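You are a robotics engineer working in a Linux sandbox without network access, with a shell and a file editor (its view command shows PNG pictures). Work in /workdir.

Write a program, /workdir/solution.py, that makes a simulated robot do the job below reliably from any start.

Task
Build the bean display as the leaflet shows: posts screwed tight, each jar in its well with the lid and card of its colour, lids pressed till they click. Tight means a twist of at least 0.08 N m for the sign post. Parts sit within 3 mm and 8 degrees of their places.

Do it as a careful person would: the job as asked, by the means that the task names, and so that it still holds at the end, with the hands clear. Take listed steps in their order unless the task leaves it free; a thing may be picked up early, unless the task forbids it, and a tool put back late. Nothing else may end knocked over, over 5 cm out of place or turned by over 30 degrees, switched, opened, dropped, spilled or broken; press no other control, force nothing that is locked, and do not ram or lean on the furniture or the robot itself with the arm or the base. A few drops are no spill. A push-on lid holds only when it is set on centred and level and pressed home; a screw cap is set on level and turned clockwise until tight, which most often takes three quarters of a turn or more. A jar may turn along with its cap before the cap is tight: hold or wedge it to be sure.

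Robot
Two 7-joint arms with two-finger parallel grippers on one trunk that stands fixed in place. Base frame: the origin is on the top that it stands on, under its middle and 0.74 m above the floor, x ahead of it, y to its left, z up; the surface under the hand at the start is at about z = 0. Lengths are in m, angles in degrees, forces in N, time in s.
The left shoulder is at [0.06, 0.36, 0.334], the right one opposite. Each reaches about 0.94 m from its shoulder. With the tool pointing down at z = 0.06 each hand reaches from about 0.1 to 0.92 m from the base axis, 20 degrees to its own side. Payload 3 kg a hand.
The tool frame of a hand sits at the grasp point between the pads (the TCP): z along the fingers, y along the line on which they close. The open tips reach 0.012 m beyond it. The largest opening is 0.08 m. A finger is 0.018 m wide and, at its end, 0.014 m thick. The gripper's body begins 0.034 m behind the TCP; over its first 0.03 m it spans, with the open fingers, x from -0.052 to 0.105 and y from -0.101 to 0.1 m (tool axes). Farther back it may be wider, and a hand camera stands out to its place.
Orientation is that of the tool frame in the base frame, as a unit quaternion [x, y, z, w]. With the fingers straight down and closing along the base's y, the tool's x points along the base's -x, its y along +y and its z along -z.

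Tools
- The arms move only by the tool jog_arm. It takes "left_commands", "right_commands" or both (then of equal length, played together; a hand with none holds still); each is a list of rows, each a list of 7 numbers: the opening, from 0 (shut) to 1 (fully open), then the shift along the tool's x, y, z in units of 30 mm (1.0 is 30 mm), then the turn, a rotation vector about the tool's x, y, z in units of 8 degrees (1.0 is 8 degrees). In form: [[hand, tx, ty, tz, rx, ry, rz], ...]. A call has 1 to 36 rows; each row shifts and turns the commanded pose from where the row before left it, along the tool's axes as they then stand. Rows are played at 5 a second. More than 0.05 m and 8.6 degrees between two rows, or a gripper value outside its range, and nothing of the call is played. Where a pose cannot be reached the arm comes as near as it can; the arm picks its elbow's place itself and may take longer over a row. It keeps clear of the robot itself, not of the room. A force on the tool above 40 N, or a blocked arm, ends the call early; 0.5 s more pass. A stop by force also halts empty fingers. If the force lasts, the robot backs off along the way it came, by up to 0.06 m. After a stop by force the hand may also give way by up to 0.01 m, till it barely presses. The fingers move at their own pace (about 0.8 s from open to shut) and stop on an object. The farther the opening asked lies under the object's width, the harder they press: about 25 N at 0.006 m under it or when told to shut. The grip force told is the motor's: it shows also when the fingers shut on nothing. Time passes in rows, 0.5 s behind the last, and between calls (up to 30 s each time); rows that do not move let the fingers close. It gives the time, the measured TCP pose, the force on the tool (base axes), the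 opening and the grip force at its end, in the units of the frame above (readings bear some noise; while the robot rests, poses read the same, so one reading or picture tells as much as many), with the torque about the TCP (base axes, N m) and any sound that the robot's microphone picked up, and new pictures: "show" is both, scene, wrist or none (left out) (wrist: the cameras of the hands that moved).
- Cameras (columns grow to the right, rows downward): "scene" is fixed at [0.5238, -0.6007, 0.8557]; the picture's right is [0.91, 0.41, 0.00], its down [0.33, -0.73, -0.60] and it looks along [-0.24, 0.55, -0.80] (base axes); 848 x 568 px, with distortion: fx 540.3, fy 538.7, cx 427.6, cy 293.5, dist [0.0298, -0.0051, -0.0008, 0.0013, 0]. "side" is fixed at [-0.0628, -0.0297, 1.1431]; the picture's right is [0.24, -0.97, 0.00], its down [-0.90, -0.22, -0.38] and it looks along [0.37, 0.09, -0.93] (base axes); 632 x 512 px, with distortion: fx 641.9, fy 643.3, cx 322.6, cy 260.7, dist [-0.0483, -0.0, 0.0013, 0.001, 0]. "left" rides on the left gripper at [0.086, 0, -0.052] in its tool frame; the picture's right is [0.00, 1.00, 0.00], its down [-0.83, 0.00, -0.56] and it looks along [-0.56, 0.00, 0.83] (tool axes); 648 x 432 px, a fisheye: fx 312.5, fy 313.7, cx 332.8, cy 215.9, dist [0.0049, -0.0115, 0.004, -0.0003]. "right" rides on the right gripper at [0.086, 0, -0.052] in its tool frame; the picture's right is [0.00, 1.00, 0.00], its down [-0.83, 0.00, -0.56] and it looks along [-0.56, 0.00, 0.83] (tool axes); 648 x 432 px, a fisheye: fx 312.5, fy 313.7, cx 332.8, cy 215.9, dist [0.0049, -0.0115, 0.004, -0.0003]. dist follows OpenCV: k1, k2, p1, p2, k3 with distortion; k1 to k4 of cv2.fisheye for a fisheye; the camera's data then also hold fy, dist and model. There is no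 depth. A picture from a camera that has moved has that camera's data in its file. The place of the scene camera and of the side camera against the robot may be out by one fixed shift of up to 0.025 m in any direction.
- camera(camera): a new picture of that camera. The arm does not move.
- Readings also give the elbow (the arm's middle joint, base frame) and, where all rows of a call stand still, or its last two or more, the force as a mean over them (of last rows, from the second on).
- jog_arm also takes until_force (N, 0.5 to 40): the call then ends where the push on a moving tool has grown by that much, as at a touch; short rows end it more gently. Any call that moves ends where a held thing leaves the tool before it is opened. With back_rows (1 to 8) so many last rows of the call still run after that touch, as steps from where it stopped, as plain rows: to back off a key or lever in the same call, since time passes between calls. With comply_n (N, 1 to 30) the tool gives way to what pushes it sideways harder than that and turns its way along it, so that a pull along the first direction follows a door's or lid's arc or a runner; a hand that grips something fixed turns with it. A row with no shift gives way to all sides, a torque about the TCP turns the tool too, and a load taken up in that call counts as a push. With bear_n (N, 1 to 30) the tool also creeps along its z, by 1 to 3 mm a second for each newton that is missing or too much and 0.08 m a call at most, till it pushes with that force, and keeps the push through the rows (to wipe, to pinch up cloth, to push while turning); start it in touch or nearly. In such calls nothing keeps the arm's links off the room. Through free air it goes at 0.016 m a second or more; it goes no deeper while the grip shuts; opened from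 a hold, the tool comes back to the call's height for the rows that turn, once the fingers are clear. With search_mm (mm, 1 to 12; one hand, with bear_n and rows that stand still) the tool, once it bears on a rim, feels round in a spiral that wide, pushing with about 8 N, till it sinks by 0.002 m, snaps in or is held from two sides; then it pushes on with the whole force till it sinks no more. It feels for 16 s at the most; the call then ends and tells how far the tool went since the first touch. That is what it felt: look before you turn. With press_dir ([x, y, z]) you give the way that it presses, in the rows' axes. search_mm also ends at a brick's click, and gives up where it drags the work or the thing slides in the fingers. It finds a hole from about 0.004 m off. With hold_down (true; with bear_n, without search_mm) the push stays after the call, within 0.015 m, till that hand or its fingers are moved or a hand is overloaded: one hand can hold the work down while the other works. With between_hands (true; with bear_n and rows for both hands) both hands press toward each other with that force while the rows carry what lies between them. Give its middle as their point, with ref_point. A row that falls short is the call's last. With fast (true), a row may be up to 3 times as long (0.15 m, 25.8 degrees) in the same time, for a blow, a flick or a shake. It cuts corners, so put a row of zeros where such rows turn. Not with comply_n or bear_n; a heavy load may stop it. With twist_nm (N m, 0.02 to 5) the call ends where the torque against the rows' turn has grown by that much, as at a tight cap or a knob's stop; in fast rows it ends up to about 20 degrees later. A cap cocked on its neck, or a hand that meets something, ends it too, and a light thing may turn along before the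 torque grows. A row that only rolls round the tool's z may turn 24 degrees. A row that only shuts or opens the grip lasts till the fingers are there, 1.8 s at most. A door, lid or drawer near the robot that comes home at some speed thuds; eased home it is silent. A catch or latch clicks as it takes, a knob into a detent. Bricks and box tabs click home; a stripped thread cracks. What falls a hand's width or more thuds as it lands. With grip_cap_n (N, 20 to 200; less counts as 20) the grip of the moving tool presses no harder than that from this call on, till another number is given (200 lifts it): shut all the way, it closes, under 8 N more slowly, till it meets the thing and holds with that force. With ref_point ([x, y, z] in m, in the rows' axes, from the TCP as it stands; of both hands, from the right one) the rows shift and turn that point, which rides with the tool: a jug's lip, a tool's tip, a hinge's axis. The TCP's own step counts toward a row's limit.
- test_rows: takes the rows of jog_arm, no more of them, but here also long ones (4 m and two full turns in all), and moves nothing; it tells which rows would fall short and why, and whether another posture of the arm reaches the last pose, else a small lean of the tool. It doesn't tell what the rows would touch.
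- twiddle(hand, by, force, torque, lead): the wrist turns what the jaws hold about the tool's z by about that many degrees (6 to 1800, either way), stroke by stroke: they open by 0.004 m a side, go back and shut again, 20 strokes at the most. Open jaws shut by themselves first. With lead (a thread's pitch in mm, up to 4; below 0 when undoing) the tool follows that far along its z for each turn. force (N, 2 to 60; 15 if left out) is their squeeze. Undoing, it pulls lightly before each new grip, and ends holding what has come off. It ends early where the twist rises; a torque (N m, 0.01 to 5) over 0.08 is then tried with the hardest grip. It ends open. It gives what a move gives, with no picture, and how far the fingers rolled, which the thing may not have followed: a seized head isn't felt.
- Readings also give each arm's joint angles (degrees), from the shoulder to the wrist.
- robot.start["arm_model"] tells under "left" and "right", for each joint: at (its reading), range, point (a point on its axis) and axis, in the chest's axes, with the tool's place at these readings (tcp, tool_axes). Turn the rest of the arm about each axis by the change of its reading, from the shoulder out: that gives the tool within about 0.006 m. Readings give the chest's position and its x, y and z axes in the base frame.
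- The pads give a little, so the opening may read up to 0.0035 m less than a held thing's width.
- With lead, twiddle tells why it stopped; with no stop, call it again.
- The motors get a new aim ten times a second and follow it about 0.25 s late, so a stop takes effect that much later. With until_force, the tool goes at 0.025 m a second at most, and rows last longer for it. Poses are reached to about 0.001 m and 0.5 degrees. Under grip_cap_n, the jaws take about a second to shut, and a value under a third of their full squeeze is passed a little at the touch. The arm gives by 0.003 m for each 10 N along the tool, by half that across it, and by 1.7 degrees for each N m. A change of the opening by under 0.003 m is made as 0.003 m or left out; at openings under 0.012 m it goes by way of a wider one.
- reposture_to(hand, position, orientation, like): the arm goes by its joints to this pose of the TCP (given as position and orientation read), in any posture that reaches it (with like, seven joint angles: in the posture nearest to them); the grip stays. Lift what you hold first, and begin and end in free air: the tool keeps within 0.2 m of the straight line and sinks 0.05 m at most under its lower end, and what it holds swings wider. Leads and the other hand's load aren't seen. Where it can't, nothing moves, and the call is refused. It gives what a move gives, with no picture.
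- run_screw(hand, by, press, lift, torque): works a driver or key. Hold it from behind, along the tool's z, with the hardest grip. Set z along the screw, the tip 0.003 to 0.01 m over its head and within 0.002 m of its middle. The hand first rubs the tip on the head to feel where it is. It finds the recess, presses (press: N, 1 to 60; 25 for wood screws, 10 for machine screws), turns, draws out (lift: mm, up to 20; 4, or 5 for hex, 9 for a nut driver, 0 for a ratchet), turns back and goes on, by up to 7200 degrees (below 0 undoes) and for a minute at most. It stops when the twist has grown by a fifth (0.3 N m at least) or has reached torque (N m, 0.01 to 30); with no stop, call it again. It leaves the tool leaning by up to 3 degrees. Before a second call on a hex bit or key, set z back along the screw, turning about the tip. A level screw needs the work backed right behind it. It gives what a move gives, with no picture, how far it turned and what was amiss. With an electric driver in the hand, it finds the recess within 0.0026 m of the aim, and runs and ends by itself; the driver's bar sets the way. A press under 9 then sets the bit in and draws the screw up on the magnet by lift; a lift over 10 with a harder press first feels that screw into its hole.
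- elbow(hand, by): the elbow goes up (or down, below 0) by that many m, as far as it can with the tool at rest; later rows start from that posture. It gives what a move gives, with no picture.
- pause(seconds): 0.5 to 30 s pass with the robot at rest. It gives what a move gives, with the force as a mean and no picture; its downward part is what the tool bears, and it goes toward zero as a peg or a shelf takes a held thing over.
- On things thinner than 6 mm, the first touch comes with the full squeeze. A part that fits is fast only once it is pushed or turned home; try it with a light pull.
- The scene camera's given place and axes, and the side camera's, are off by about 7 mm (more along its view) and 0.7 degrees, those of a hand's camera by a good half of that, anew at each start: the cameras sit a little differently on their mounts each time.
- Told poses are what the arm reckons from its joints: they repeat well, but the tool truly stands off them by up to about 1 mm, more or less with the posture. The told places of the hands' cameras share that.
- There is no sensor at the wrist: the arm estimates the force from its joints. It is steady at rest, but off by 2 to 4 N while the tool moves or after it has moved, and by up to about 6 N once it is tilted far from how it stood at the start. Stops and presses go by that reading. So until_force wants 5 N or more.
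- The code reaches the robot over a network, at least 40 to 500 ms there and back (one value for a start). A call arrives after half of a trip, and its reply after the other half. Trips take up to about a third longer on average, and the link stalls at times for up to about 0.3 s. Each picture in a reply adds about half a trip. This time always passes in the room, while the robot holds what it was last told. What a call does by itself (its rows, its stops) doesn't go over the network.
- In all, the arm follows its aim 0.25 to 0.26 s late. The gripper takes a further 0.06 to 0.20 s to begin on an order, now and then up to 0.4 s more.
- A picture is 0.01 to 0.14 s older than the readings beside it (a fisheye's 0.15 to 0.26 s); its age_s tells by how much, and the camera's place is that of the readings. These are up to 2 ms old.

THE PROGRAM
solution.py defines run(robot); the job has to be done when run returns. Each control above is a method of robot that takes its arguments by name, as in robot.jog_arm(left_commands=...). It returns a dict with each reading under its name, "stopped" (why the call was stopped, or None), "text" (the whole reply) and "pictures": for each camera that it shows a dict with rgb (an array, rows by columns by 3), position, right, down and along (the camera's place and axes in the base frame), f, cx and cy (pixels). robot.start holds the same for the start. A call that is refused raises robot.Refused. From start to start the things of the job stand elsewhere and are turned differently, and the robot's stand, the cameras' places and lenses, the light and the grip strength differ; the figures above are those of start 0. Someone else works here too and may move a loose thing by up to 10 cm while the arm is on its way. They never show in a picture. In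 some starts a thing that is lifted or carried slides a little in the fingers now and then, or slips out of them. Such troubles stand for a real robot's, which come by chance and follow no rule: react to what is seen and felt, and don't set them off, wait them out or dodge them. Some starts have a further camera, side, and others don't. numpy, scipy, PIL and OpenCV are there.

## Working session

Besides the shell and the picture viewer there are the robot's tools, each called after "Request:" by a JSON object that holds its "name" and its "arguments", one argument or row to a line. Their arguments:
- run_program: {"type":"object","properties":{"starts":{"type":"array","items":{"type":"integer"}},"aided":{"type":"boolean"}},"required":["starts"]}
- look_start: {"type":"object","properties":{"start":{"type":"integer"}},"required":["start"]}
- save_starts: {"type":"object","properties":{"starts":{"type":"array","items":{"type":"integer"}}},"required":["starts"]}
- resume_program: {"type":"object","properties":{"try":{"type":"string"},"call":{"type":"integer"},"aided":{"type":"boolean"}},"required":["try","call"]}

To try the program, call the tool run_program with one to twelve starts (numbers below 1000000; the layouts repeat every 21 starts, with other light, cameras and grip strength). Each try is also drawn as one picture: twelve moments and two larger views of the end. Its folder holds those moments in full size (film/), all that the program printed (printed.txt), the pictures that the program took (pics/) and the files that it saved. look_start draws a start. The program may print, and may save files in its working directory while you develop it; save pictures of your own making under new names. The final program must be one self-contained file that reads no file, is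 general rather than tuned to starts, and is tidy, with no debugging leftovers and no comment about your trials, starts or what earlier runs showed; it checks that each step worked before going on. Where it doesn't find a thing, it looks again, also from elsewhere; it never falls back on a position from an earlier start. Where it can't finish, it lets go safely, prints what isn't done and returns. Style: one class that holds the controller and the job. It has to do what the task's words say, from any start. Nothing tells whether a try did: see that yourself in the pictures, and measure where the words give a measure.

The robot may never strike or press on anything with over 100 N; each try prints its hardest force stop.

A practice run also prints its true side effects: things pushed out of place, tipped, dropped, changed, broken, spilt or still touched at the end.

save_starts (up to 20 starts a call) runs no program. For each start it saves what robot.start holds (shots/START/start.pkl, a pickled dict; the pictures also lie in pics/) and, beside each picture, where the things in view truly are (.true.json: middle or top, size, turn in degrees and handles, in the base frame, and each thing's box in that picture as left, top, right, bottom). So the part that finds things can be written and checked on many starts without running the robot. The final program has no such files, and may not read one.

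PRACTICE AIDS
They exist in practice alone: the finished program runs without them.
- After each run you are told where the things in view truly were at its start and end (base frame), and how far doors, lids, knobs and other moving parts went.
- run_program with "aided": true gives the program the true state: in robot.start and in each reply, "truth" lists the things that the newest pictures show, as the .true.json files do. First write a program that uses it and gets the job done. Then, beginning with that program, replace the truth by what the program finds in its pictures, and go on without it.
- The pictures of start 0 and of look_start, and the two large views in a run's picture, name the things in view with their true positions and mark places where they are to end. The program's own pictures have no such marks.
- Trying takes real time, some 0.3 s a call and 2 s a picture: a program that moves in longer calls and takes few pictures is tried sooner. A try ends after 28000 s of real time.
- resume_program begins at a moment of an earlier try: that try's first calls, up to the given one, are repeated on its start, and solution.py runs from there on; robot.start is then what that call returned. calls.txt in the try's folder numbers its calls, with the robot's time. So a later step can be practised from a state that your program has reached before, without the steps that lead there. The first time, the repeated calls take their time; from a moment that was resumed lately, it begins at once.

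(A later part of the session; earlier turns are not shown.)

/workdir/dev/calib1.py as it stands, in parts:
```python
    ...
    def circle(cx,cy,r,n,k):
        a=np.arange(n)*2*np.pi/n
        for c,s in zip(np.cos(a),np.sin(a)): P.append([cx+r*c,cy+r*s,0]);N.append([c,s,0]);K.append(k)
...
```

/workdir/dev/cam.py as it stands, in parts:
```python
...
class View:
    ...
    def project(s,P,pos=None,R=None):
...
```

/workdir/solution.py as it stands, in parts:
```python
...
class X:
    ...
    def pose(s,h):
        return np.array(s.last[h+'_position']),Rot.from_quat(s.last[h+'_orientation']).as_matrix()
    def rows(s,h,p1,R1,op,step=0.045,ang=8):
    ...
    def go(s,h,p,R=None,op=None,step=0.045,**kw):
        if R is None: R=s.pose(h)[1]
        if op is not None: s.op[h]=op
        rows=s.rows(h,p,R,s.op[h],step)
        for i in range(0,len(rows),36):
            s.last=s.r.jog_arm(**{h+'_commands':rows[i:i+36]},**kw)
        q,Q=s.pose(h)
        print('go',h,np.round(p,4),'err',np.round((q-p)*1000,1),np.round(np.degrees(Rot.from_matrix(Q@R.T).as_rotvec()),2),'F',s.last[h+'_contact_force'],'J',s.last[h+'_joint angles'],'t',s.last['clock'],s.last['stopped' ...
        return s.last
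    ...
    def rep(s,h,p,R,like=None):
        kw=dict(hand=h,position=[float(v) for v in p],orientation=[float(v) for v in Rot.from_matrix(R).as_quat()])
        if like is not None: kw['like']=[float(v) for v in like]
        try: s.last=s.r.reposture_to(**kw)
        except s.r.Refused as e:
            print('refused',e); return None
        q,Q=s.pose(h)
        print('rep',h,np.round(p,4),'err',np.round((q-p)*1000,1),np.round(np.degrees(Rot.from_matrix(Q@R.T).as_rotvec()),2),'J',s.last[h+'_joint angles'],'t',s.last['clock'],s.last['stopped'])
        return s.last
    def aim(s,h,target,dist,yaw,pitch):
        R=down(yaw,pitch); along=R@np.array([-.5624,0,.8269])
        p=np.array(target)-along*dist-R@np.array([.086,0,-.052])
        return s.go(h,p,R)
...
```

View /workdir/dev/out/a.png

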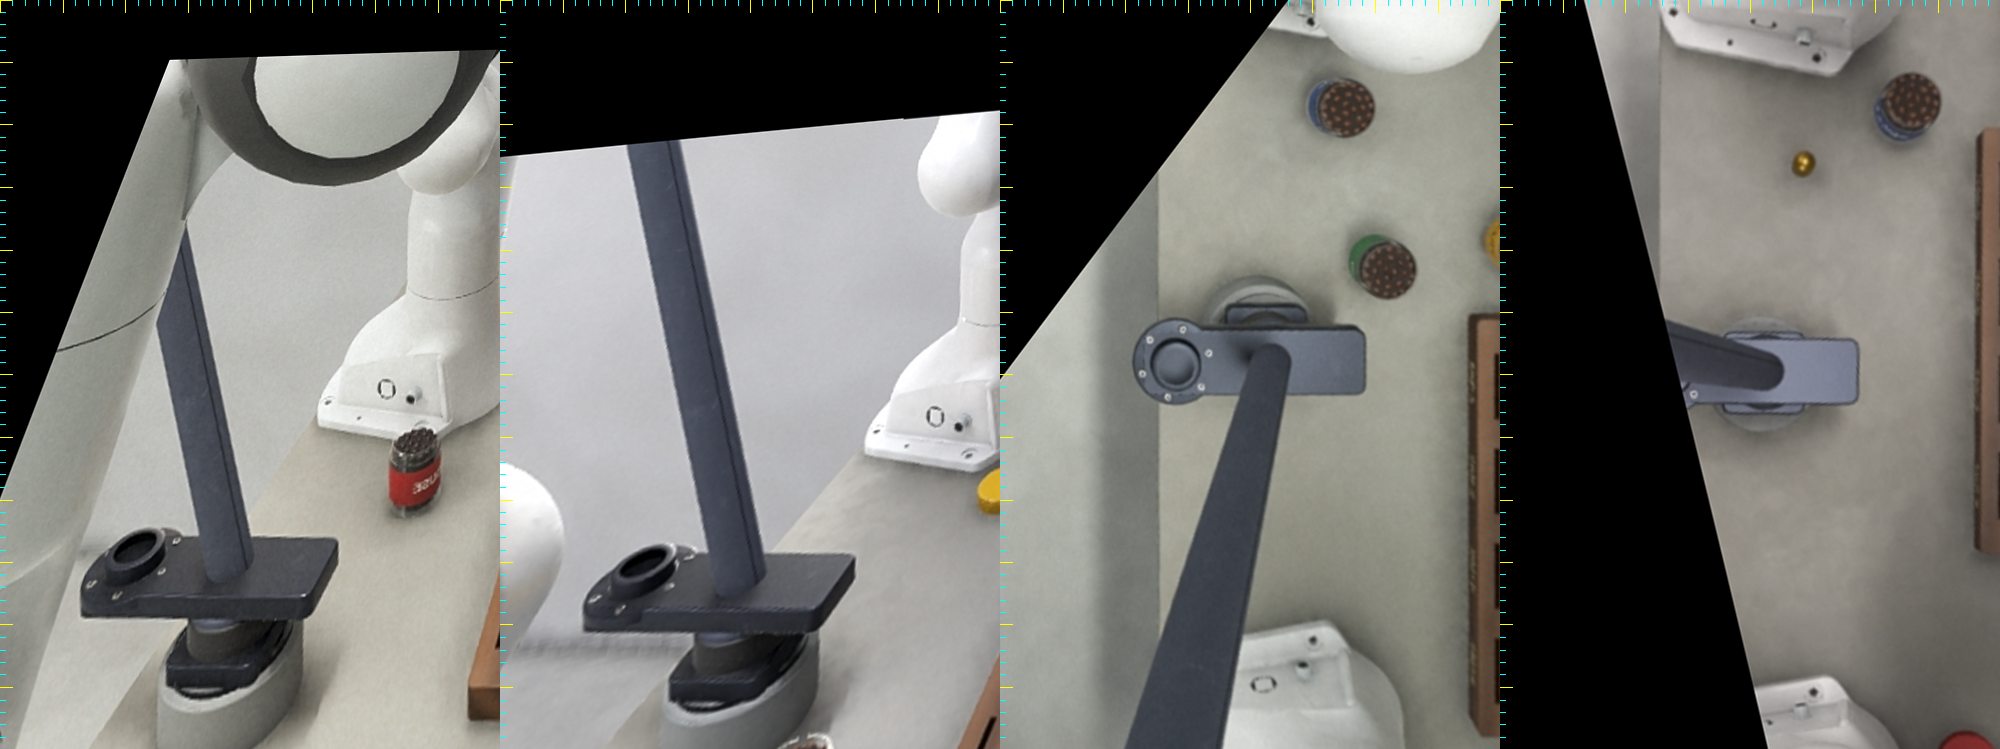

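```bash
cd /workdir
cat > dev/p1_geom.py <<'E'
"""Builds the bean display: posts, jars, lids, cards, header sign and finials, in the leaflet's order.

Things are found with the hand cameras, which are calibrated on the display's base. Every grasp and
every way is planned against a model of the arms and of all that stands on the table. Lengths are in
metres and angles in degrees. A thing's frame has its origin in the middle of its underside, z up.
"""
import heapq
from types import SimpleNamespace as Record

import cv2
import numpy as np
from scipy.ndimage import gaussian_filter1d
from scipy.optimize import least_squares
from scipy.spatial.transform import Rotation

HANDS = ("left", "right")
SIDE = {"left": 1, "right": -1}
COLOURS = ("red", "green", "blue", "yellow")
EX, EY, UP = np.eye(3)
FULL_OPENING = 0.08
CAMERA_AT = np.array([0.086, 0.0, -0.052])
CAMERA_ALONG = np.array([-0.562, 0.0, 0.827])

# The base, in its own frame: x toward its back, y to the left.
BASE_TOP = 0.028
BASE_HALF = (0.064, 0.185)
HOLE_X, HOLE_Y, HOLE_RADIUS = 0.044, 0.165, 0.0033
WELL_X, WELL_RADIUS, WELL_DEPTH = 0.004, 0.0265, 0.012
SLOT_X, SLOT_HALF, SLOT_DEPTH = -0.047, (0.0025, 0.029), 0.012
STATIONS = (0.126, 0.042, -0.042, -0.126)

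# The loose parts.
STUD, WOOD, PIN = 0.010, 0.100, 0.053
WOOD_RADIUS, PIN_RADIUS = 0.009, 0.004
JAR_RADIUS, JAR_HEIGHT, LABEL = 0.0254, 0.062, (0.014, 0.047)
LID_RADIUS, LID_HEIGHT = 0.026, 0.015
FINIAL_RADIUS, FINIAL_HEIGHT = 0.010, 0.026
CARD_HALF, SIGN_HALF = (0.002, 0.028, 0.023), (0.009, 0.18, 0.0225)
SIGN_HOLE_RADIUS = 0.005
HOLDER_TOP, RACK_FLOOR = 0.018, 0.005


# ---------------------------------------------------------------------------------------- geometry

def unit(v):
    return v / (np.linalg.norm(v, axis=-1, keepdims=True) + 1e-12)


def spin(axis, degrees):
    """The rotation matrices about an axis by one or many angles."""
    angles = np.radians(np.asarray(degrees, float))[..., None, None]
    cross = np.cross(np.eye(3), axis)
    return np.eye(3) + np.sin(angles) * cross + (1 - np.cos(angles)) * (cross @ cross)


def turn_vector(matrices):
    return Rotation.from_matrix(matrices).as_rotvec(degrees=True)


def turn_matrix(vectors):
    return Rotation.from_rotvec(vectors, degrees=True).as_matrix()


def levelled(R, axis=UP):
    """R after the least turn that brings its given axis upright."""
    now = R @ axis
    cross = np.cross(now, UP)
    angle = np.degrees(np.arctan2(np.linalg.norm(cross, axis=-1), now[..., 2]))
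    return turn_matrix(unit(cross) * angle[..., None]) @ R


def lean(R):
    return np.degrees(np.arccos(np.clip(R[..., 2, 2], -1, 1)))


def heading(R):
    return np.degrees(np.arctan2(R[..., 1, 0], R[..., 0, 0]))


def pointing_down(yaw=0.0, pitch=0.0):
    """The tool's axes; a positive pitch lifts the hand camera's side."""
    return spin(UP, yaw) @ np.diag([-1.0, 1.0, -1.0]) @ spin(EY, pitch)


def solid(centre, half, rounding=0.0, R=np.eye(3)):
    """A box whose upright edges are rounded; with full rounding, a cylinder."""
    return Record(centre=np.array(centre, float), half=np.array(half, float), rounding=rounding, R=R)


def cylinder(radius, low, high, x=0.0, y=0.0):
    return solid([x, y, (low + high) / 2], [radius, radius, (high - low) / 2], radius)


def placed(solids, p, R):
    return [solid(p + R @ s.centre, s.half, s.rounding, R @ s.R) for s in solids]


def distance_to(body, points):
    """The signed distance of points from a solid."""
    q = np.abs((points - body.centre) @ body.R) - body.half
    x, y, z = q[..., 0] + body.rounding, q[..., 1] + body.rounding, q[..., 2]
    flat = np.hypot(np.maximum(x, 0), np.maximum(y, 0)) + np.minimum(np.maximum(x, y), 0) - body.rounding
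    return np.hypot(np.maximum(flat, 0), np.maximum(z, 0)) + np.minimum(np.maximum(flat, z), 0)


def gap_to(solids, centres, radii, enough=0.06):
    """For each of many sets of balls, its least distance from the solids, up to what is enough."""
    middle = centres.mean(1)
    extent = (np.linalg.norm(centres - middle[:, None], axis=-1) + radii).max(1)
    least = np.full(len(centres), enough)
    for body in solids:
        near = distance_to(body, middle) - extent < least
        if near.any():
            least[near] = np.minimum(least[near], (distance_to(body, centres[near]) - radii).min(1))
    return least


def gap_between(centres, radii, others, other_radii):
    """For each of many sets of balls, its least distance from other balls."""
    square = ((centres ** 2).sum(-1)[..., None] + (others ** 2).sum(-1)[..., None, :]
              - 2 * centres @ np.swapaxes(others, -1, -2))
    return (np.sqrt(np.maximum(square, 0)) - radii[:, None] - other_radii).min((1, 2))


def balls_in(low, high, radius):
    """Balls (x, y, z, radius) that fill a box."""
    spans = [np.linspace(a + radius, b - radius, int(np.ceil((b - a) / radius / 2 - 0.1)))
             if b - a > 2.2 * radius else [(a + b) / 2] for a, b in zip(low, high)]
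    return np.array(np.meshgrid(*spans, [radius])).reshape(4, -1).T


def balls_along(start, end, radius, count):
    return np.c_[np.linspace(start, end, count), np.full(count, radius)]


def hand_balls(hand, opening):
    """The gripper, its camera and the last link, in the tool frame."""
    pad = opening / 2
    finger = np.vstack([balls_in([-0.009, pad, -0.006], [0.009, pad + 0.0145, 0.012], 0.0025),
                        balls_in([-0.010, pad + 0.004, -0.015], [0.010, pad + 0.020, -0.007], 0.004),
                        balls_in([-0.010, pad + 0.002, -0.034], [0.010, pad + 0.026, -0.017], 0.004)])
    ring = spin(UP, np.arange(0, 360, 30)) @ [0.036, 0.0, -0.114]
    return np.vstack([finger, finger * [1, -1, 1, 1], np.c_[ring, np.full(len(ring), 0.009)],
                      balls_in([-0.021, -0.103, -0.046], [0.021, 0.103, -0.034], 0.006),
                      balls_along([0, -0.082, -0.058], [0, 0.082, -0.058], 0.023, 9),
                      balls_along([0, -0.078, -0.094], [0, 0.078, -0.094], 0.026, 8),
                      balls_in([-0.053, -0.018, -0.080], [-0.029, 0.018, -0.042], 0.006),
                      balls_along([0.035, 0, -0.090], [0.07, 0, -0.073], 0.009, 3),
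                      [[0.093, 0, -0.062, 0.021], [0, 0, -0.088, 0.034], [0, 0, -0.150, 0.045],
                       [0, SIDE[hand] * 0.062, -0.130, 0.032]]])


# What each kind of thing takes up, in its own frame.
BULK = {
    "base": [solid([0, 0, BASE_TOP / 2], [*BASE_HALF, BASE_TOP / 2], 0.004)],
    "post": [cylinder(WOOD_RADIUS, -STUD, WOOD), cylinder(PIN_RADIUS, WOOD, WOOD + PIN)],
    "jar": [cylinder(JAR_RADIUS, 0, JAR_HEIGHT)],
    "lid": [cylinder(LID_RADIUS, 0, LID_HEIGHT)],
    "card": [solid([0, 0, CARD_HALF[2]], CARD_HALF)],
    "sign": [solid([0, 0, SIGN_HALF[2]], SIGN_HALF)],
    "finial": [cylinder(FINIAL_RADIUS, 0, FINIAL_HEIGHT)],
    "holder": [solid([0, 0, HOLDER_TOP / 2], [0.023, 0.052, HOLDER_TOP / 2])],
    "rack": [solid([0, 0, 0.008], [0.045, 0.082, 0.008])],
    "leaflet": [solid([0.086, 0, 0.127], [0.005, 0.215, 0.156], R=spin(EY, 33)),
                solid([0.13, 0, 0.03], [0.07, 0.215, 0.03])],
}
# The table, the room's bounds, the robot's mast and the feet of its arms.
FIXTURES = [solid([0.3, 0, -0.5], [1.5, 1.5, 0.5]), solid([1.22, 0, 0.5], [0.5, 1.5, 1]),
            solid([-0.95, 0, 0.5], [0.5, 1.5, 1]), solid([0.3, 1.4, 0.5], [1.5, 0.5, 1]),
            solid([0.3, -1.4, 0.5], [1.5, 0.5, 1]), cylinder(0.052, 0, 0.08),
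            solid([-0.015, 0, 0.09], [0.098, 0.032, 0.018]),
            solid([-0.09, 0, 0.55], [0.021, 0.021, 0.47], 0.021, spin(EY, -11.3))]
FEET = [part for y in (0.36, -0.36) for part in (
    cylinder(0.060, 0, 0.3, 0.06, y), solid([0.02, y, 0.04], [0.114, 0.085, 0.04], 0.07),
    solid([-0.018, y, 0.008], [0.085, 0.102, 0.008], 0.01))]
# Until the table has been surveyed, anything may stand here.
UNSEEN = [solid([0.35, 0, 0.09], [0.4, 0.9, 0.09]), solid([0.67, 0, 0.135], [0.1, 0.9, 0.135])]


# -------------------------------------------------------------------------------------- kinematics

def arm_from(start, hand):
    """An arm's joints and the balls that stand for its links, in the base frame."""
    model = start["arm_model"][hand]
    chest, origin = np.array(start["chest axes"]).T, np.array(start["chest position"])
    point, axis = np.array(model["point"]) @ chest.T + origin, unit(np.array(model["axis"]) @ chest.T)
    R = Rotation.from_matrix(chest @ np.array(model["tool_axes"]).T).as_matrix()
    tcp = chest @ model["tcp"] + origin
    shoulder, upper, elbow, wrist = point[1], point[2], point[3], point[5]
    forearm = axis[4] * np.sign(axis[4] @ (elbow - wrist))
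    inner = -SIDE[hand] * axis[5]
    links = [(1, balls_along(shoulder - 0.07 * axis[1], shoulder + 0.07 * axis[1], 0.064, 3)),
             (1, balls_along(0.7 * shoulder + 0.3 * upper, 0.1 * shoulder + 0.9 * upper, 0.064, 4)),
             (3, balls_along(elbow - 0.055 * axis[3], elbow + 0.055 * axis[3], 0.060, 3)),
             (4, balls_along(wrist + 0.31 * forearm, wrist + 0.21 * forearm, 0.062, 3)),
             (4, balls_along(wrist + 0.16 * forearm + 0.06 * inner,
                             wrist + 0.06 * forearm + 0.08 * inner, 0.044, 3)),
             (4, balls_along(wrist + 0.075 * inner, wrist, 0.056, 3)),
             (5, balls_along(tcp - 0.19 * R[:, 2], tcp - 0.25 * R[:, 2], 0.048, 2))]
    return Record(at=np.array(model["at"]), limits=np.array(model["range"]).T, point=point, axis=axis,
                  tcp=tcp, R=R, balls=np.vstack([balls for _, balls in links]),
                  link=np.concatenate([[link] * len(balls) for link, balls in links]))


def link_motions(arm, q):
    """How each link is turned and shifted in the postures q, from where the model has it."""
    R, t = np.tile(np.eye(3), (len(q), 1, 1)), np.zeros((len(q), 3))
    turns, shifts = [], []
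    for j in range(7):
        pivot = R @ arm.point[j] + t
        R = R @ spin(arm.axis[j], q[:, j] - arm.at[j])
        t = pivot - R @ arm.point[j]
        turns.append(R)
        shifts.append(t)
    return np.stack(turns, 1), np.stack(shifts, 1)


def tool_pose(arm, q):
    turns, shifts = link_motions(arm, q)
    return turns[:, 6] @ arm.tcp + shifts[:, 6], turns[:, 6] @ arm.R


def link_balls(arm, q):
    turns, shifts = link_motions(arm, q)
    return np.einsum("nmij,mj->nmi", turns[:, arm.link], arm.balls[:, :3]) + shifts[:, arm.link]


def solve_arm(arm, q, p, R, rounds=30, ease=True):
    """Postures near q that bring the tool to the poses, and which of them truly do."""
    q = np.array(q, float)
    low, high = arm.limits[0] + 3, arm.limits[1] - 3
    for count in range(rounds + 1):
        turns, shifts = link_motions(arm, q)
        tip = turns[:, 6] @ arm.tcp + shifts[:, 6]
        twist = np.radians(turn_vector(R @ np.swapaxes(turns[:, 6] @ arm.R, 1, 2)))
        error = np.c_[p - tip, 0.3 * twist]
        if count == rounds:
            return q, np.linalg.norm(error, axis=1) < 0.001
        axes = np.einsum("njab,jb->nja", turns, arm.axis)
        pivots = np.einsum("njab,jb->nja", turns, arm.point) + shifts
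        jacobian = np.concatenate([np.cross(axes, tip[:, None] - pivots), 0.3 * axes], 2)
        room = np.minimum(q - low, high - q)
        willing = np.clip(room / 8, 0.03, 1)[..., None]
        drift = np.zeros_like(q)
        if ease and count < rounds - 4:
            drift = np.radians(np.clip(12 - room, 0, 12) * np.sign(low + high - 2 * q)) / 3
        normal = np.swapaxes(jacobian, 1, 2) @ (jacobian * willing) + 1e-4 * np.eye(6)
        rest = error - np.einsum("nj,njk->nk", drift, jacobian)
        step = np.degrees(drift + ((jacobian * willing) @ np.linalg.solve(normal, rest[..., None]))[..., 0])
        q = np.clip(q + step / np.maximum(1, np.abs(step).max(1, keepdims=True) / 20), low, high)


def seed_postures(arm, hand, p, R):
    """For each pose, first guesses with the elbow upright and swung to either side."""
    offset = p - 0.2 * R[:, :, 2] - arm.point[0]
    bearing = -SIDE[hand] * np.degrees(np.arctan2(offset[:, 1], offset[:, 0]))
    roll = bearing + SIDE[hand] * heading(R @ np.diag([-1.0, 1.0, -1.0]))
    seeds = []
    for swing, wrist in ((0, 0), (45, 50), (-45, -50), (20, 110), (-20, -110)):
        q = np.tile([swing, 15, -swing, 140, wrist, 25 if abs(wrist) < 90 else 0, -wrist], (len(p), 1)) * 1.0
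        q[:, 0] += bearing
        q[:, 6] = (q[:, 6] + roll + 225) % 360 - 225
        seeds.append(np.clip(q, arm.limits[0] + 10, arm.limits[1] - 10))
    return np.stack(seeds, 1)


def strain(arm, q):
    """How awkward postures are: near a joint's end, or with the elbow or the wrist swung out."""
    room = np.minimum(q - arm.limits[0], arm.limits[1] - q)
    room[..., 3] = np.minimum(room[..., 3] * 2, q[..., 3] - 30)
    return ((np.clip(1 - room / 22, 0, None) ** 2).sum(-1) * 3
            + (q[..., 2] / 110) ** 2 + (q[..., 4] / 110) ** 2)
E
cat > dev/p3_motion.py <<'E'


class Trouble(Exception):
    """A step did not work."""


class BeanDisplay:
    """The controller and the job."""

    def __init__(self, robot):
        self.robot = robot
        self.readings = dict(robot.start)
        self.arms = {hand: arm_from(robot.start, hand) for hand in HANDS}
        self.opening = {hand: FULL_OPENING for hand in HANDS}
        self.aim = {hand: self.pose(hand) for hand in HANDS}
        self.mount = {hand: np.zeros(6) for hand in HANDS}
        self.held = {hand: None for hand in HANDS}
        self.things = []
        self.surveyed = False
        self.random = np.random.default_rng(0)

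    # ------------------------------------------------------------------------------------ readings

    def call(self, control, **arguments):
        reply = getattr(self.robot, control)(**arguments)
        self.readings.update(reply)
        return reply

    def pose(self, hand):
        return (np.array(self.readings[hand + "_position"]),
                Rotation.from_quat(self.readings[hand + "_orientation"]).as_matrix())

    def joints(self, hand):
        return np.array(self.readings[hand + "_joint angles"])

    def width(self, hand):
        return self.readings[hand + "_width"]

    def push(self, hand):
        return np.array(self.readings[hand + "_contact_force"])

    # --------------------------------------------------------------------------------- short moves

    def jog(self, hand, rows, **options):
        """Plays rows of (shift in m, turn in degrees) and keeps track of the commanded pose."""
        p, R = self.aim[hand]
        commands = []
        for shift, turn in rows:
            commands.append([float(v) for v in (self.opening[hand] / FULL_OPENING,
                                                *np.divide(shift, 0.03), *np.divide(turn, 8))])
            p, R = p + R @ shift, R @ turn_matrix(turn)
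        reply = self.call("jog_arm", **{hand + "_commands": commands}, **options)
        real_p, real_R = self.pose(hand)
        astray = np.linalg.norm(real_p - p) > 0.004 or np.linalg.norm(turn_vector(real_R @ R.T)) > 2
        self.aim[hand] = (real_p, real_R) if reply["stopped"] or astray else (p, R)
        return reply

    def stand(self, hand, rows=1, **options):
        return self.jog(hand, [(np.zeros(3), np.zeros(3))] * rows, **options)

    def move(self, hand, p, R=None, step=0.02, **options):
        """Moves the tool in a straight line, by at most step a row."""
        p0, R0 = self.aim[hand]
        turn = np.zeros(3) if R is None else turn_vector(R0.T @ R)
        count = int(np.clip(np.ceil(max(np.linalg.norm(p - p0) / step, np.linalg.norm(turn) / 6)), 1, 34))
        rows = [((R0 @ turn_matrix(turn * i / count)).T @ (p - p0) / count, turn / count) for i in range(count)]
        return self.jog(hand, rows, **options)

    def set_opening(self, hand, opening, **options):
        self.opening[hand] = float(np.clip(opening, 0, FULL_OPENING))
        return self.stand(hand, **options)

    # ---------------------------------------------------------------------------------- clearances

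    def solids(self, without=()):
        """All that stands about, less the given things and those in a hand."""
        gone = [*without, *self.held.values()]
        found = [part for thing in self.things if not any(thing is other for other in gone)
                 for part in placed(BULK[thing.kind], thing.p, thing.R)]
        return FIXTURES + found + ([] if self.surveyed else UNSEEN)

    def load_balls(self, hand, opening=None):
        """The hand and what it holds, in the tool frame."""
        thing = self.held[hand]
        if thing is None:
            return hand_balls(hand, self.opening[hand] if opening is None else opening)
        balls = np.vstack([balls_in(s.centre - s.half, s.centre + s.half, max(s.half.min(), 0.005))
                           for s in BULK[thing.kind]])
        balls[:, :3] = balls[:, :3] @ thing.grip_R.T + thing.grip_p
        return np.vstack([hand_balls(hand, self.width(hand)), balls])

    def hand_gap(self, balls, p, R, solids):
        return gap_to(solids + FEET, balls[:, :3] @ np.swapaxes(R, 1, 2) + p[:, None], balls[:, 3])

    def arm_gap(self, hand, q, solids, other=True):
        """How clear the links are of the room, and they and the hand of the robot, less a margin."""
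        arm = self.arms[hand]
        p, R = tool_pose(arm, q)
        coarse = hand_balls(hand, FULL_OPENING)
        coarse = np.vstack([coarse[coarse[:, 3] > 0.02], [[0, y, -0.005, 0.02] for y in (-0.045, 0, 0.045)]])
        centres = np.concatenate([link_balls(arm, q), coarse[:, :3] @ np.swapaxes(R, 1, 2) + p[:, None]], 1)
        radii = np.r_[arm.balls[:, 3], coarse[:, 3]]
        link = np.r_[arm.link, np.full(len(coarse), 6)]
        upper, lower = link <= 1, link >= 5
        gaps = [gap_to(solids, centres[:, link < 6], radii[link < 6]),
                gap_to(FEET, centres[:, link >= 4], radii[link >= 4]),
                gap_between(centres[:, lower], radii[lower], centres[:, upper], radii[upper])]
        if other is not False:
            mate = self.mate(hand)
            posture = (self.joints(mate) if other is True else other)[None]
            mate_p, mate_R = tool_pose(self.arms[mate], posture)
            load = self.load_balls(mate)
            load = load[(load[:, 3] > 0.0085) | (np.arange(len(load)) % 12 == 0)]
            others = np.vstack([link_balls(self.arms[mate], posture)[0], load[:, :3] @ mate_R[0].T + mate_p])
            gaps.append(gap_between(centres, radii, others, np.r_[self.arms[mate].balls[:, 3], load[:, 3]]) - 0.02)
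        return np.min(gaps, 0) - 0.008

    def posture_gap(self, hand, q, other=True):
        solids = self.solids()
        return np.minimum(self.arm_gap(hand, q, solids, other),
                          self.hand_gap(self.load_balls(hand), *tool_pose(self.arms[hand], q), solids))

    @staticmethod
    def mate(hand):
        return HANDS[1 - HANDS.index(hand)]

    def postures_for(self, hand, p, R, solids, other=False):
        """For each pose the easiest clear posture, and its cost, which is infinite if there is none."""
        arm = self.arms[hand]
        seeds = seed_postures(arm, hand, p, R)
        count = seeds.shape[1]
        q, reached = solve_arm(arm, seeds.reshape(-1, 7), np.repeat(p, count, 0), np.repeat(R, count, 0))
        cost = np.full(len(q), np.inf)
        if reached.any():
            gap = self.arm_gap(hand, q[reached], solids, other)
            cost[reached] = np.where(gap > 0, strain(arm, q[reached]) + 2 * np.clip(1 - gap / 0.03, 0, 1), np.inf)
        best = cost.reshape(-1, count).argmin(1) + count * np.arange(len(p))
        return q[best], cost[best]

    # ----------------------------------------------------------------------------------- long ways

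    def leg(self, hand, a, b):
        """Postures from a to b, close enough to check; what is carried stays upright."""
        arm, thing = self.arms[hand], self.held[hand]
        hops = int(np.ceil(max(1, np.max(np.abs(b - a) / [40, 40, 50, 40, 60, 50, 110]))))
        stops = np.linspace(a, b, hops + 1)
        while True:
            dense = np.concatenate([np.linspace(u, v, 10, endpoint=False) for u, v in zip(stops, stops[1:])])
            if thing is None or lean(tool_pose(arm, dense)[1] @ thing.grip_R).max() < 10 + lean(
                    tool_pose(arm, stops[[0, -1]])[1] @ thing.grip_R).max():
                return stops[1:], dense
            if len(stops) > 9:
                return None
            stops = np.linspace(a, b, 2 * len(stops) - 1)
            p, R = tool_pose(arm, stops[1:-1])
            stops[1:-1] = solve_arm(arm, stops[1:-1], p, levelled(R, thing.grip_R[:, 2]), 12)[0]

    def way_points(self, hand, start, goal, spread):
        """Postures through which a way may lead: over both ends, between them and at random."""
        arm, thing = self.arms[hand], self.held[hand]
        share = np.r_[0, 0, 0, 1, 1, 1, 0.5, 0.5, 0.5, self.random.random(spread)]
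        q = start + share[:, None] * (goal - start)
        p, R = tool_pose(arm, q)
        p[:, 2] += np.r_[[0.06, 0.12, 0.2] * 3, self.random.uniform(0.05, 0.3, spread)]
        p[9:, :2] += self.random.normal([0.05, 0], 0.1, (spread, 2))
        if thing is not None:
            R = levelled(R, thing.grip_R[:, 2])
        q = solve_arm(arm, q, p, R, 15)[0]
        if thing is not None:
            q = q[lean(tool_pose(arm, q)[1] @ thing.grip_R) < 5]
        return q[self.posture_gap(hand, q) > 0.015] if len(q) else q

    def find_way(self, hand, goal):
        """The stops of a short clear way to a posture, or None."""
        start = self.joints(hand)
        for spread in (0, 25, 80):
            nodes = np.vstack([start, goal, self.way_points(hand, start, goal, spread)])
            gaps = self.posture_gap(hand, nodes)
            queue, done = [(0.0, 0.0, 0, 0, [])], set()
            while queue:
                _, length, node, before, stops = heapq.heappop(queue)
                if node in done:
                    continue
                if node != before:
                    leg = self.leg(hand, nodes[before], nodes[node])
                    if leg is None:
                        continue
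                    along = np.linspace(0, 1, len(leg[1]), endpoint=False)
                    needed = np.minimum(0.02, np.minimum(gaps[before] - 0.003 + 0.05 * along,
                                                         gaps[node] - 0.003 + 0.05 * (1 - along)))
                    if (self.posture_gap(hand, leg[1]) < needed).any():
                        continue
                    stops = stops + list(leg[0])
                if node == 1:
                    return stops
                done.add(node)
                for onward in set(range(len(nodes))) - done:
                    so_far = length + np.linalg.norm(nodes[onward] - nodes[node]) + 15
                    heapq.heappush(queue, (so_far + np.linalg.norm(nodes[onward] - goal), so_far, onward, node, stops))
        return None

    def rest_posture(self, hand):
        """Folded up high and turned out to the arm's own side."""
        return np.array([-50.0, -40.0, 0.0, 135.0, 0.0, 85.0, -20.0])

    def travel(self, hand, goal):
        """Takes the arm to a posture, with the other arm out of the way."""
        if np.abs(goal - self.joints(hand)).max() < 1:
            return
        mate = self.mate(hand)
        in_the_way = self.posture_gap(hand, goal[None])[0] < self.posture_gap(hand, goal[None], False)[0] - 0.01
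        stops = None if in_the_way and self.held[mate] is None else self.find_way(hand, goal)
        if stops is None:
            if self.held[mate] is None and np.abs(self.joints(mate) - self.rest_posture(mate)).max() > 5:
                self.follow(mate, self.find_way(mate, self.rest_posture(mate)))
            stops = self.find_way(hand, goal)
        self.follow(hand, stops)

    def follow(self, hand, stops):
        if stops is None:
            raise Trouble(f"no clear way for the {hand} arm")
        for q in stops:
            p, R = tool_pose(self.arms[hand], q[None])
            try:
                reply = self.call("reposture_to", hand=hand, position=p[0].tolist(), like=q.tolist(),
                                  orientation=Rotation.from_matrix(R[0]).as_quat().tolist())
            except self.robot.Refused as refusal:
                raise Trouble(f"the {hand} arm refused its way: {refusal}")
            self.aim[hand] = self.pose(hand) if reply["stopped"] else (p[0], R[0])
            if reply["stopped"]:
                raise Trouble(f"the {hand} arm was stopped on its way: {reply['stopped']}")
E
cat > dev/build.sh <<'E'
#!/bin/bash
# build.sh [experiment.py]
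cd /workdir; cat dev/p[0-9]_*.py > dev/main.py; cat dev/main.py $1 > solution.py; python3 -m py_compile solution.py
E
chmod +x dev/build.sh; dev/build.sh
python3 - <<'E'
import sys,time;sys.path.insert(0,'dev')
from main import *
from cam import View
import pickle
np.set_printoptions(precision=1,suppress=True,linewidth=200)
ims=[]
for s,c in((7,'scene'),(15,'scene'),(4,'scene'),(9,'scene')):
    d=pickle.load(open(f'shots/{s}/start.pkl','rb'));B=BeanDisplay(Record(start=d));v=View(d['pictures'][c]);im=v.rgb.copy()
    for h in HANDS:
        q=B.joints(h)[None];p,R=tool_pose(B.arms[h],q)
        hb=hand_balls(h,.08);hb=hb[hb[:,3]>.008]
        C=np.vstack([link_balls(B.arms[h],q)[0],hb[:,:3]@R[0].T+p]);r=np.r_[B.arms[h].balls[:,3],hb[:,3]]
        for c_,r_ in zip(C,r):
            z=(c_-v.pos)@v.R[:,2]
            if z>.2: cv2.circle(im,tuple(v.project(c_).astype(int).tolist()),int(r_/z*v.f[0]),(255,0,0),1)
    g=np.mgrid[-.2:.2:.004,-.5:.5:.004,0:.9:.004].reshape(3,-1).T
    for b in FEET+FIXTURES[5:]:
        P=g[np.abs(distance_to(b,g))<.001][::3]
        for u in v.project(P[(P-v.pos)@v.R[:,2]>.3]).astype(int):
            if 0<=u[0]<848 and 0<=u[1]<568: im[u[1],u[0]]=(0,0,255)
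    ims.append(im)
cv2.imwrite('dev/out/a.png',np.vstack([np.hstack(ims[:2]),np.hstack(ims[2:])])[...,::-1])
for h in HANDS:
    print(tool_pose(B.arms[h],B.rest_posture(h)[None])[0]*1000)
    P=np.array([[x,SIDE[h]*.36,.04] for x in np.arange(.2,.9,.04)]);t=time.time()
    q,c=B.postures_for(h,P,np.tile(pointing_down(),(len(P),1,1)),FIXTURES);print(time.time()-t)
    if h=='right':
        for a,b,e in zip(P,q,c):print(round(a[0]-.06,2),b,round(e,2))
E
```

```text
[[277.1 618.8 470.8]]
0.045762062072753906
[[ 277.1 -618.7  470.7]]
0.032108306884765625
0.14 [-138.6  -96.    10.9  171.    31.3  116.3 -112.9] inf
0.18 [-134.3   -9.6  161.   171.   118.8    3.5  -91.8] inf
0.22 [  6.7  10.8  15.2 168.9 103.4  -2.9 -81.8] 1.89
0.26 [ 51.7  12.4 -30.5 168.3  81.5   6.3 -59.7] 1.33
0.3 [ 35.8  12.4 -20.3 165.8  59.5   5.  -43.5] 0.53
0.34 [ -0.   12.2  -0.  164.5  -0.    3.4  -0. ] 0.05
0.38 [ -0.   15.1  -0.  157.7  -0.    7.2   0. ] 0.0
0.42 [ -0.   18.3  -0.  150.7  -0.   11.    0. ] 0.0
0.46 [ -0.   21.7  -0.  143.4  -0.   14.9  -0. ] 0.0
0.5 [ -0.   25.4  -0.  135.8  -0.   18.8  -0. ] 0.0
0.54 [ -0.   29.4  -0.  127.8  -0.   22.8  -0. ] 0.0
0.58 [ -0.   33.6  -0.  119.3  -0.   27.1  -0. ] 0.4
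0.62 [ -0.   38.3  -0.  110.1  -0.   31.6  -0. ] inf
0.66 [ -0.   43.5  -0.  100.   -0.   36.5  -0. ] inf
0.7 [-0.  49.4  0.  88.6 -0.  42.  -0. ] inf
0.74 [-0.  56.6  0.  74.7 -0.  48.6 -0. ] inf
0.78 [-0.  66.9  0.  55.2 -0.  57.8 -0. ] inf
0.82 [-0.  85.9  0.1 20.  -0.1 73.8  0. ] inf
```

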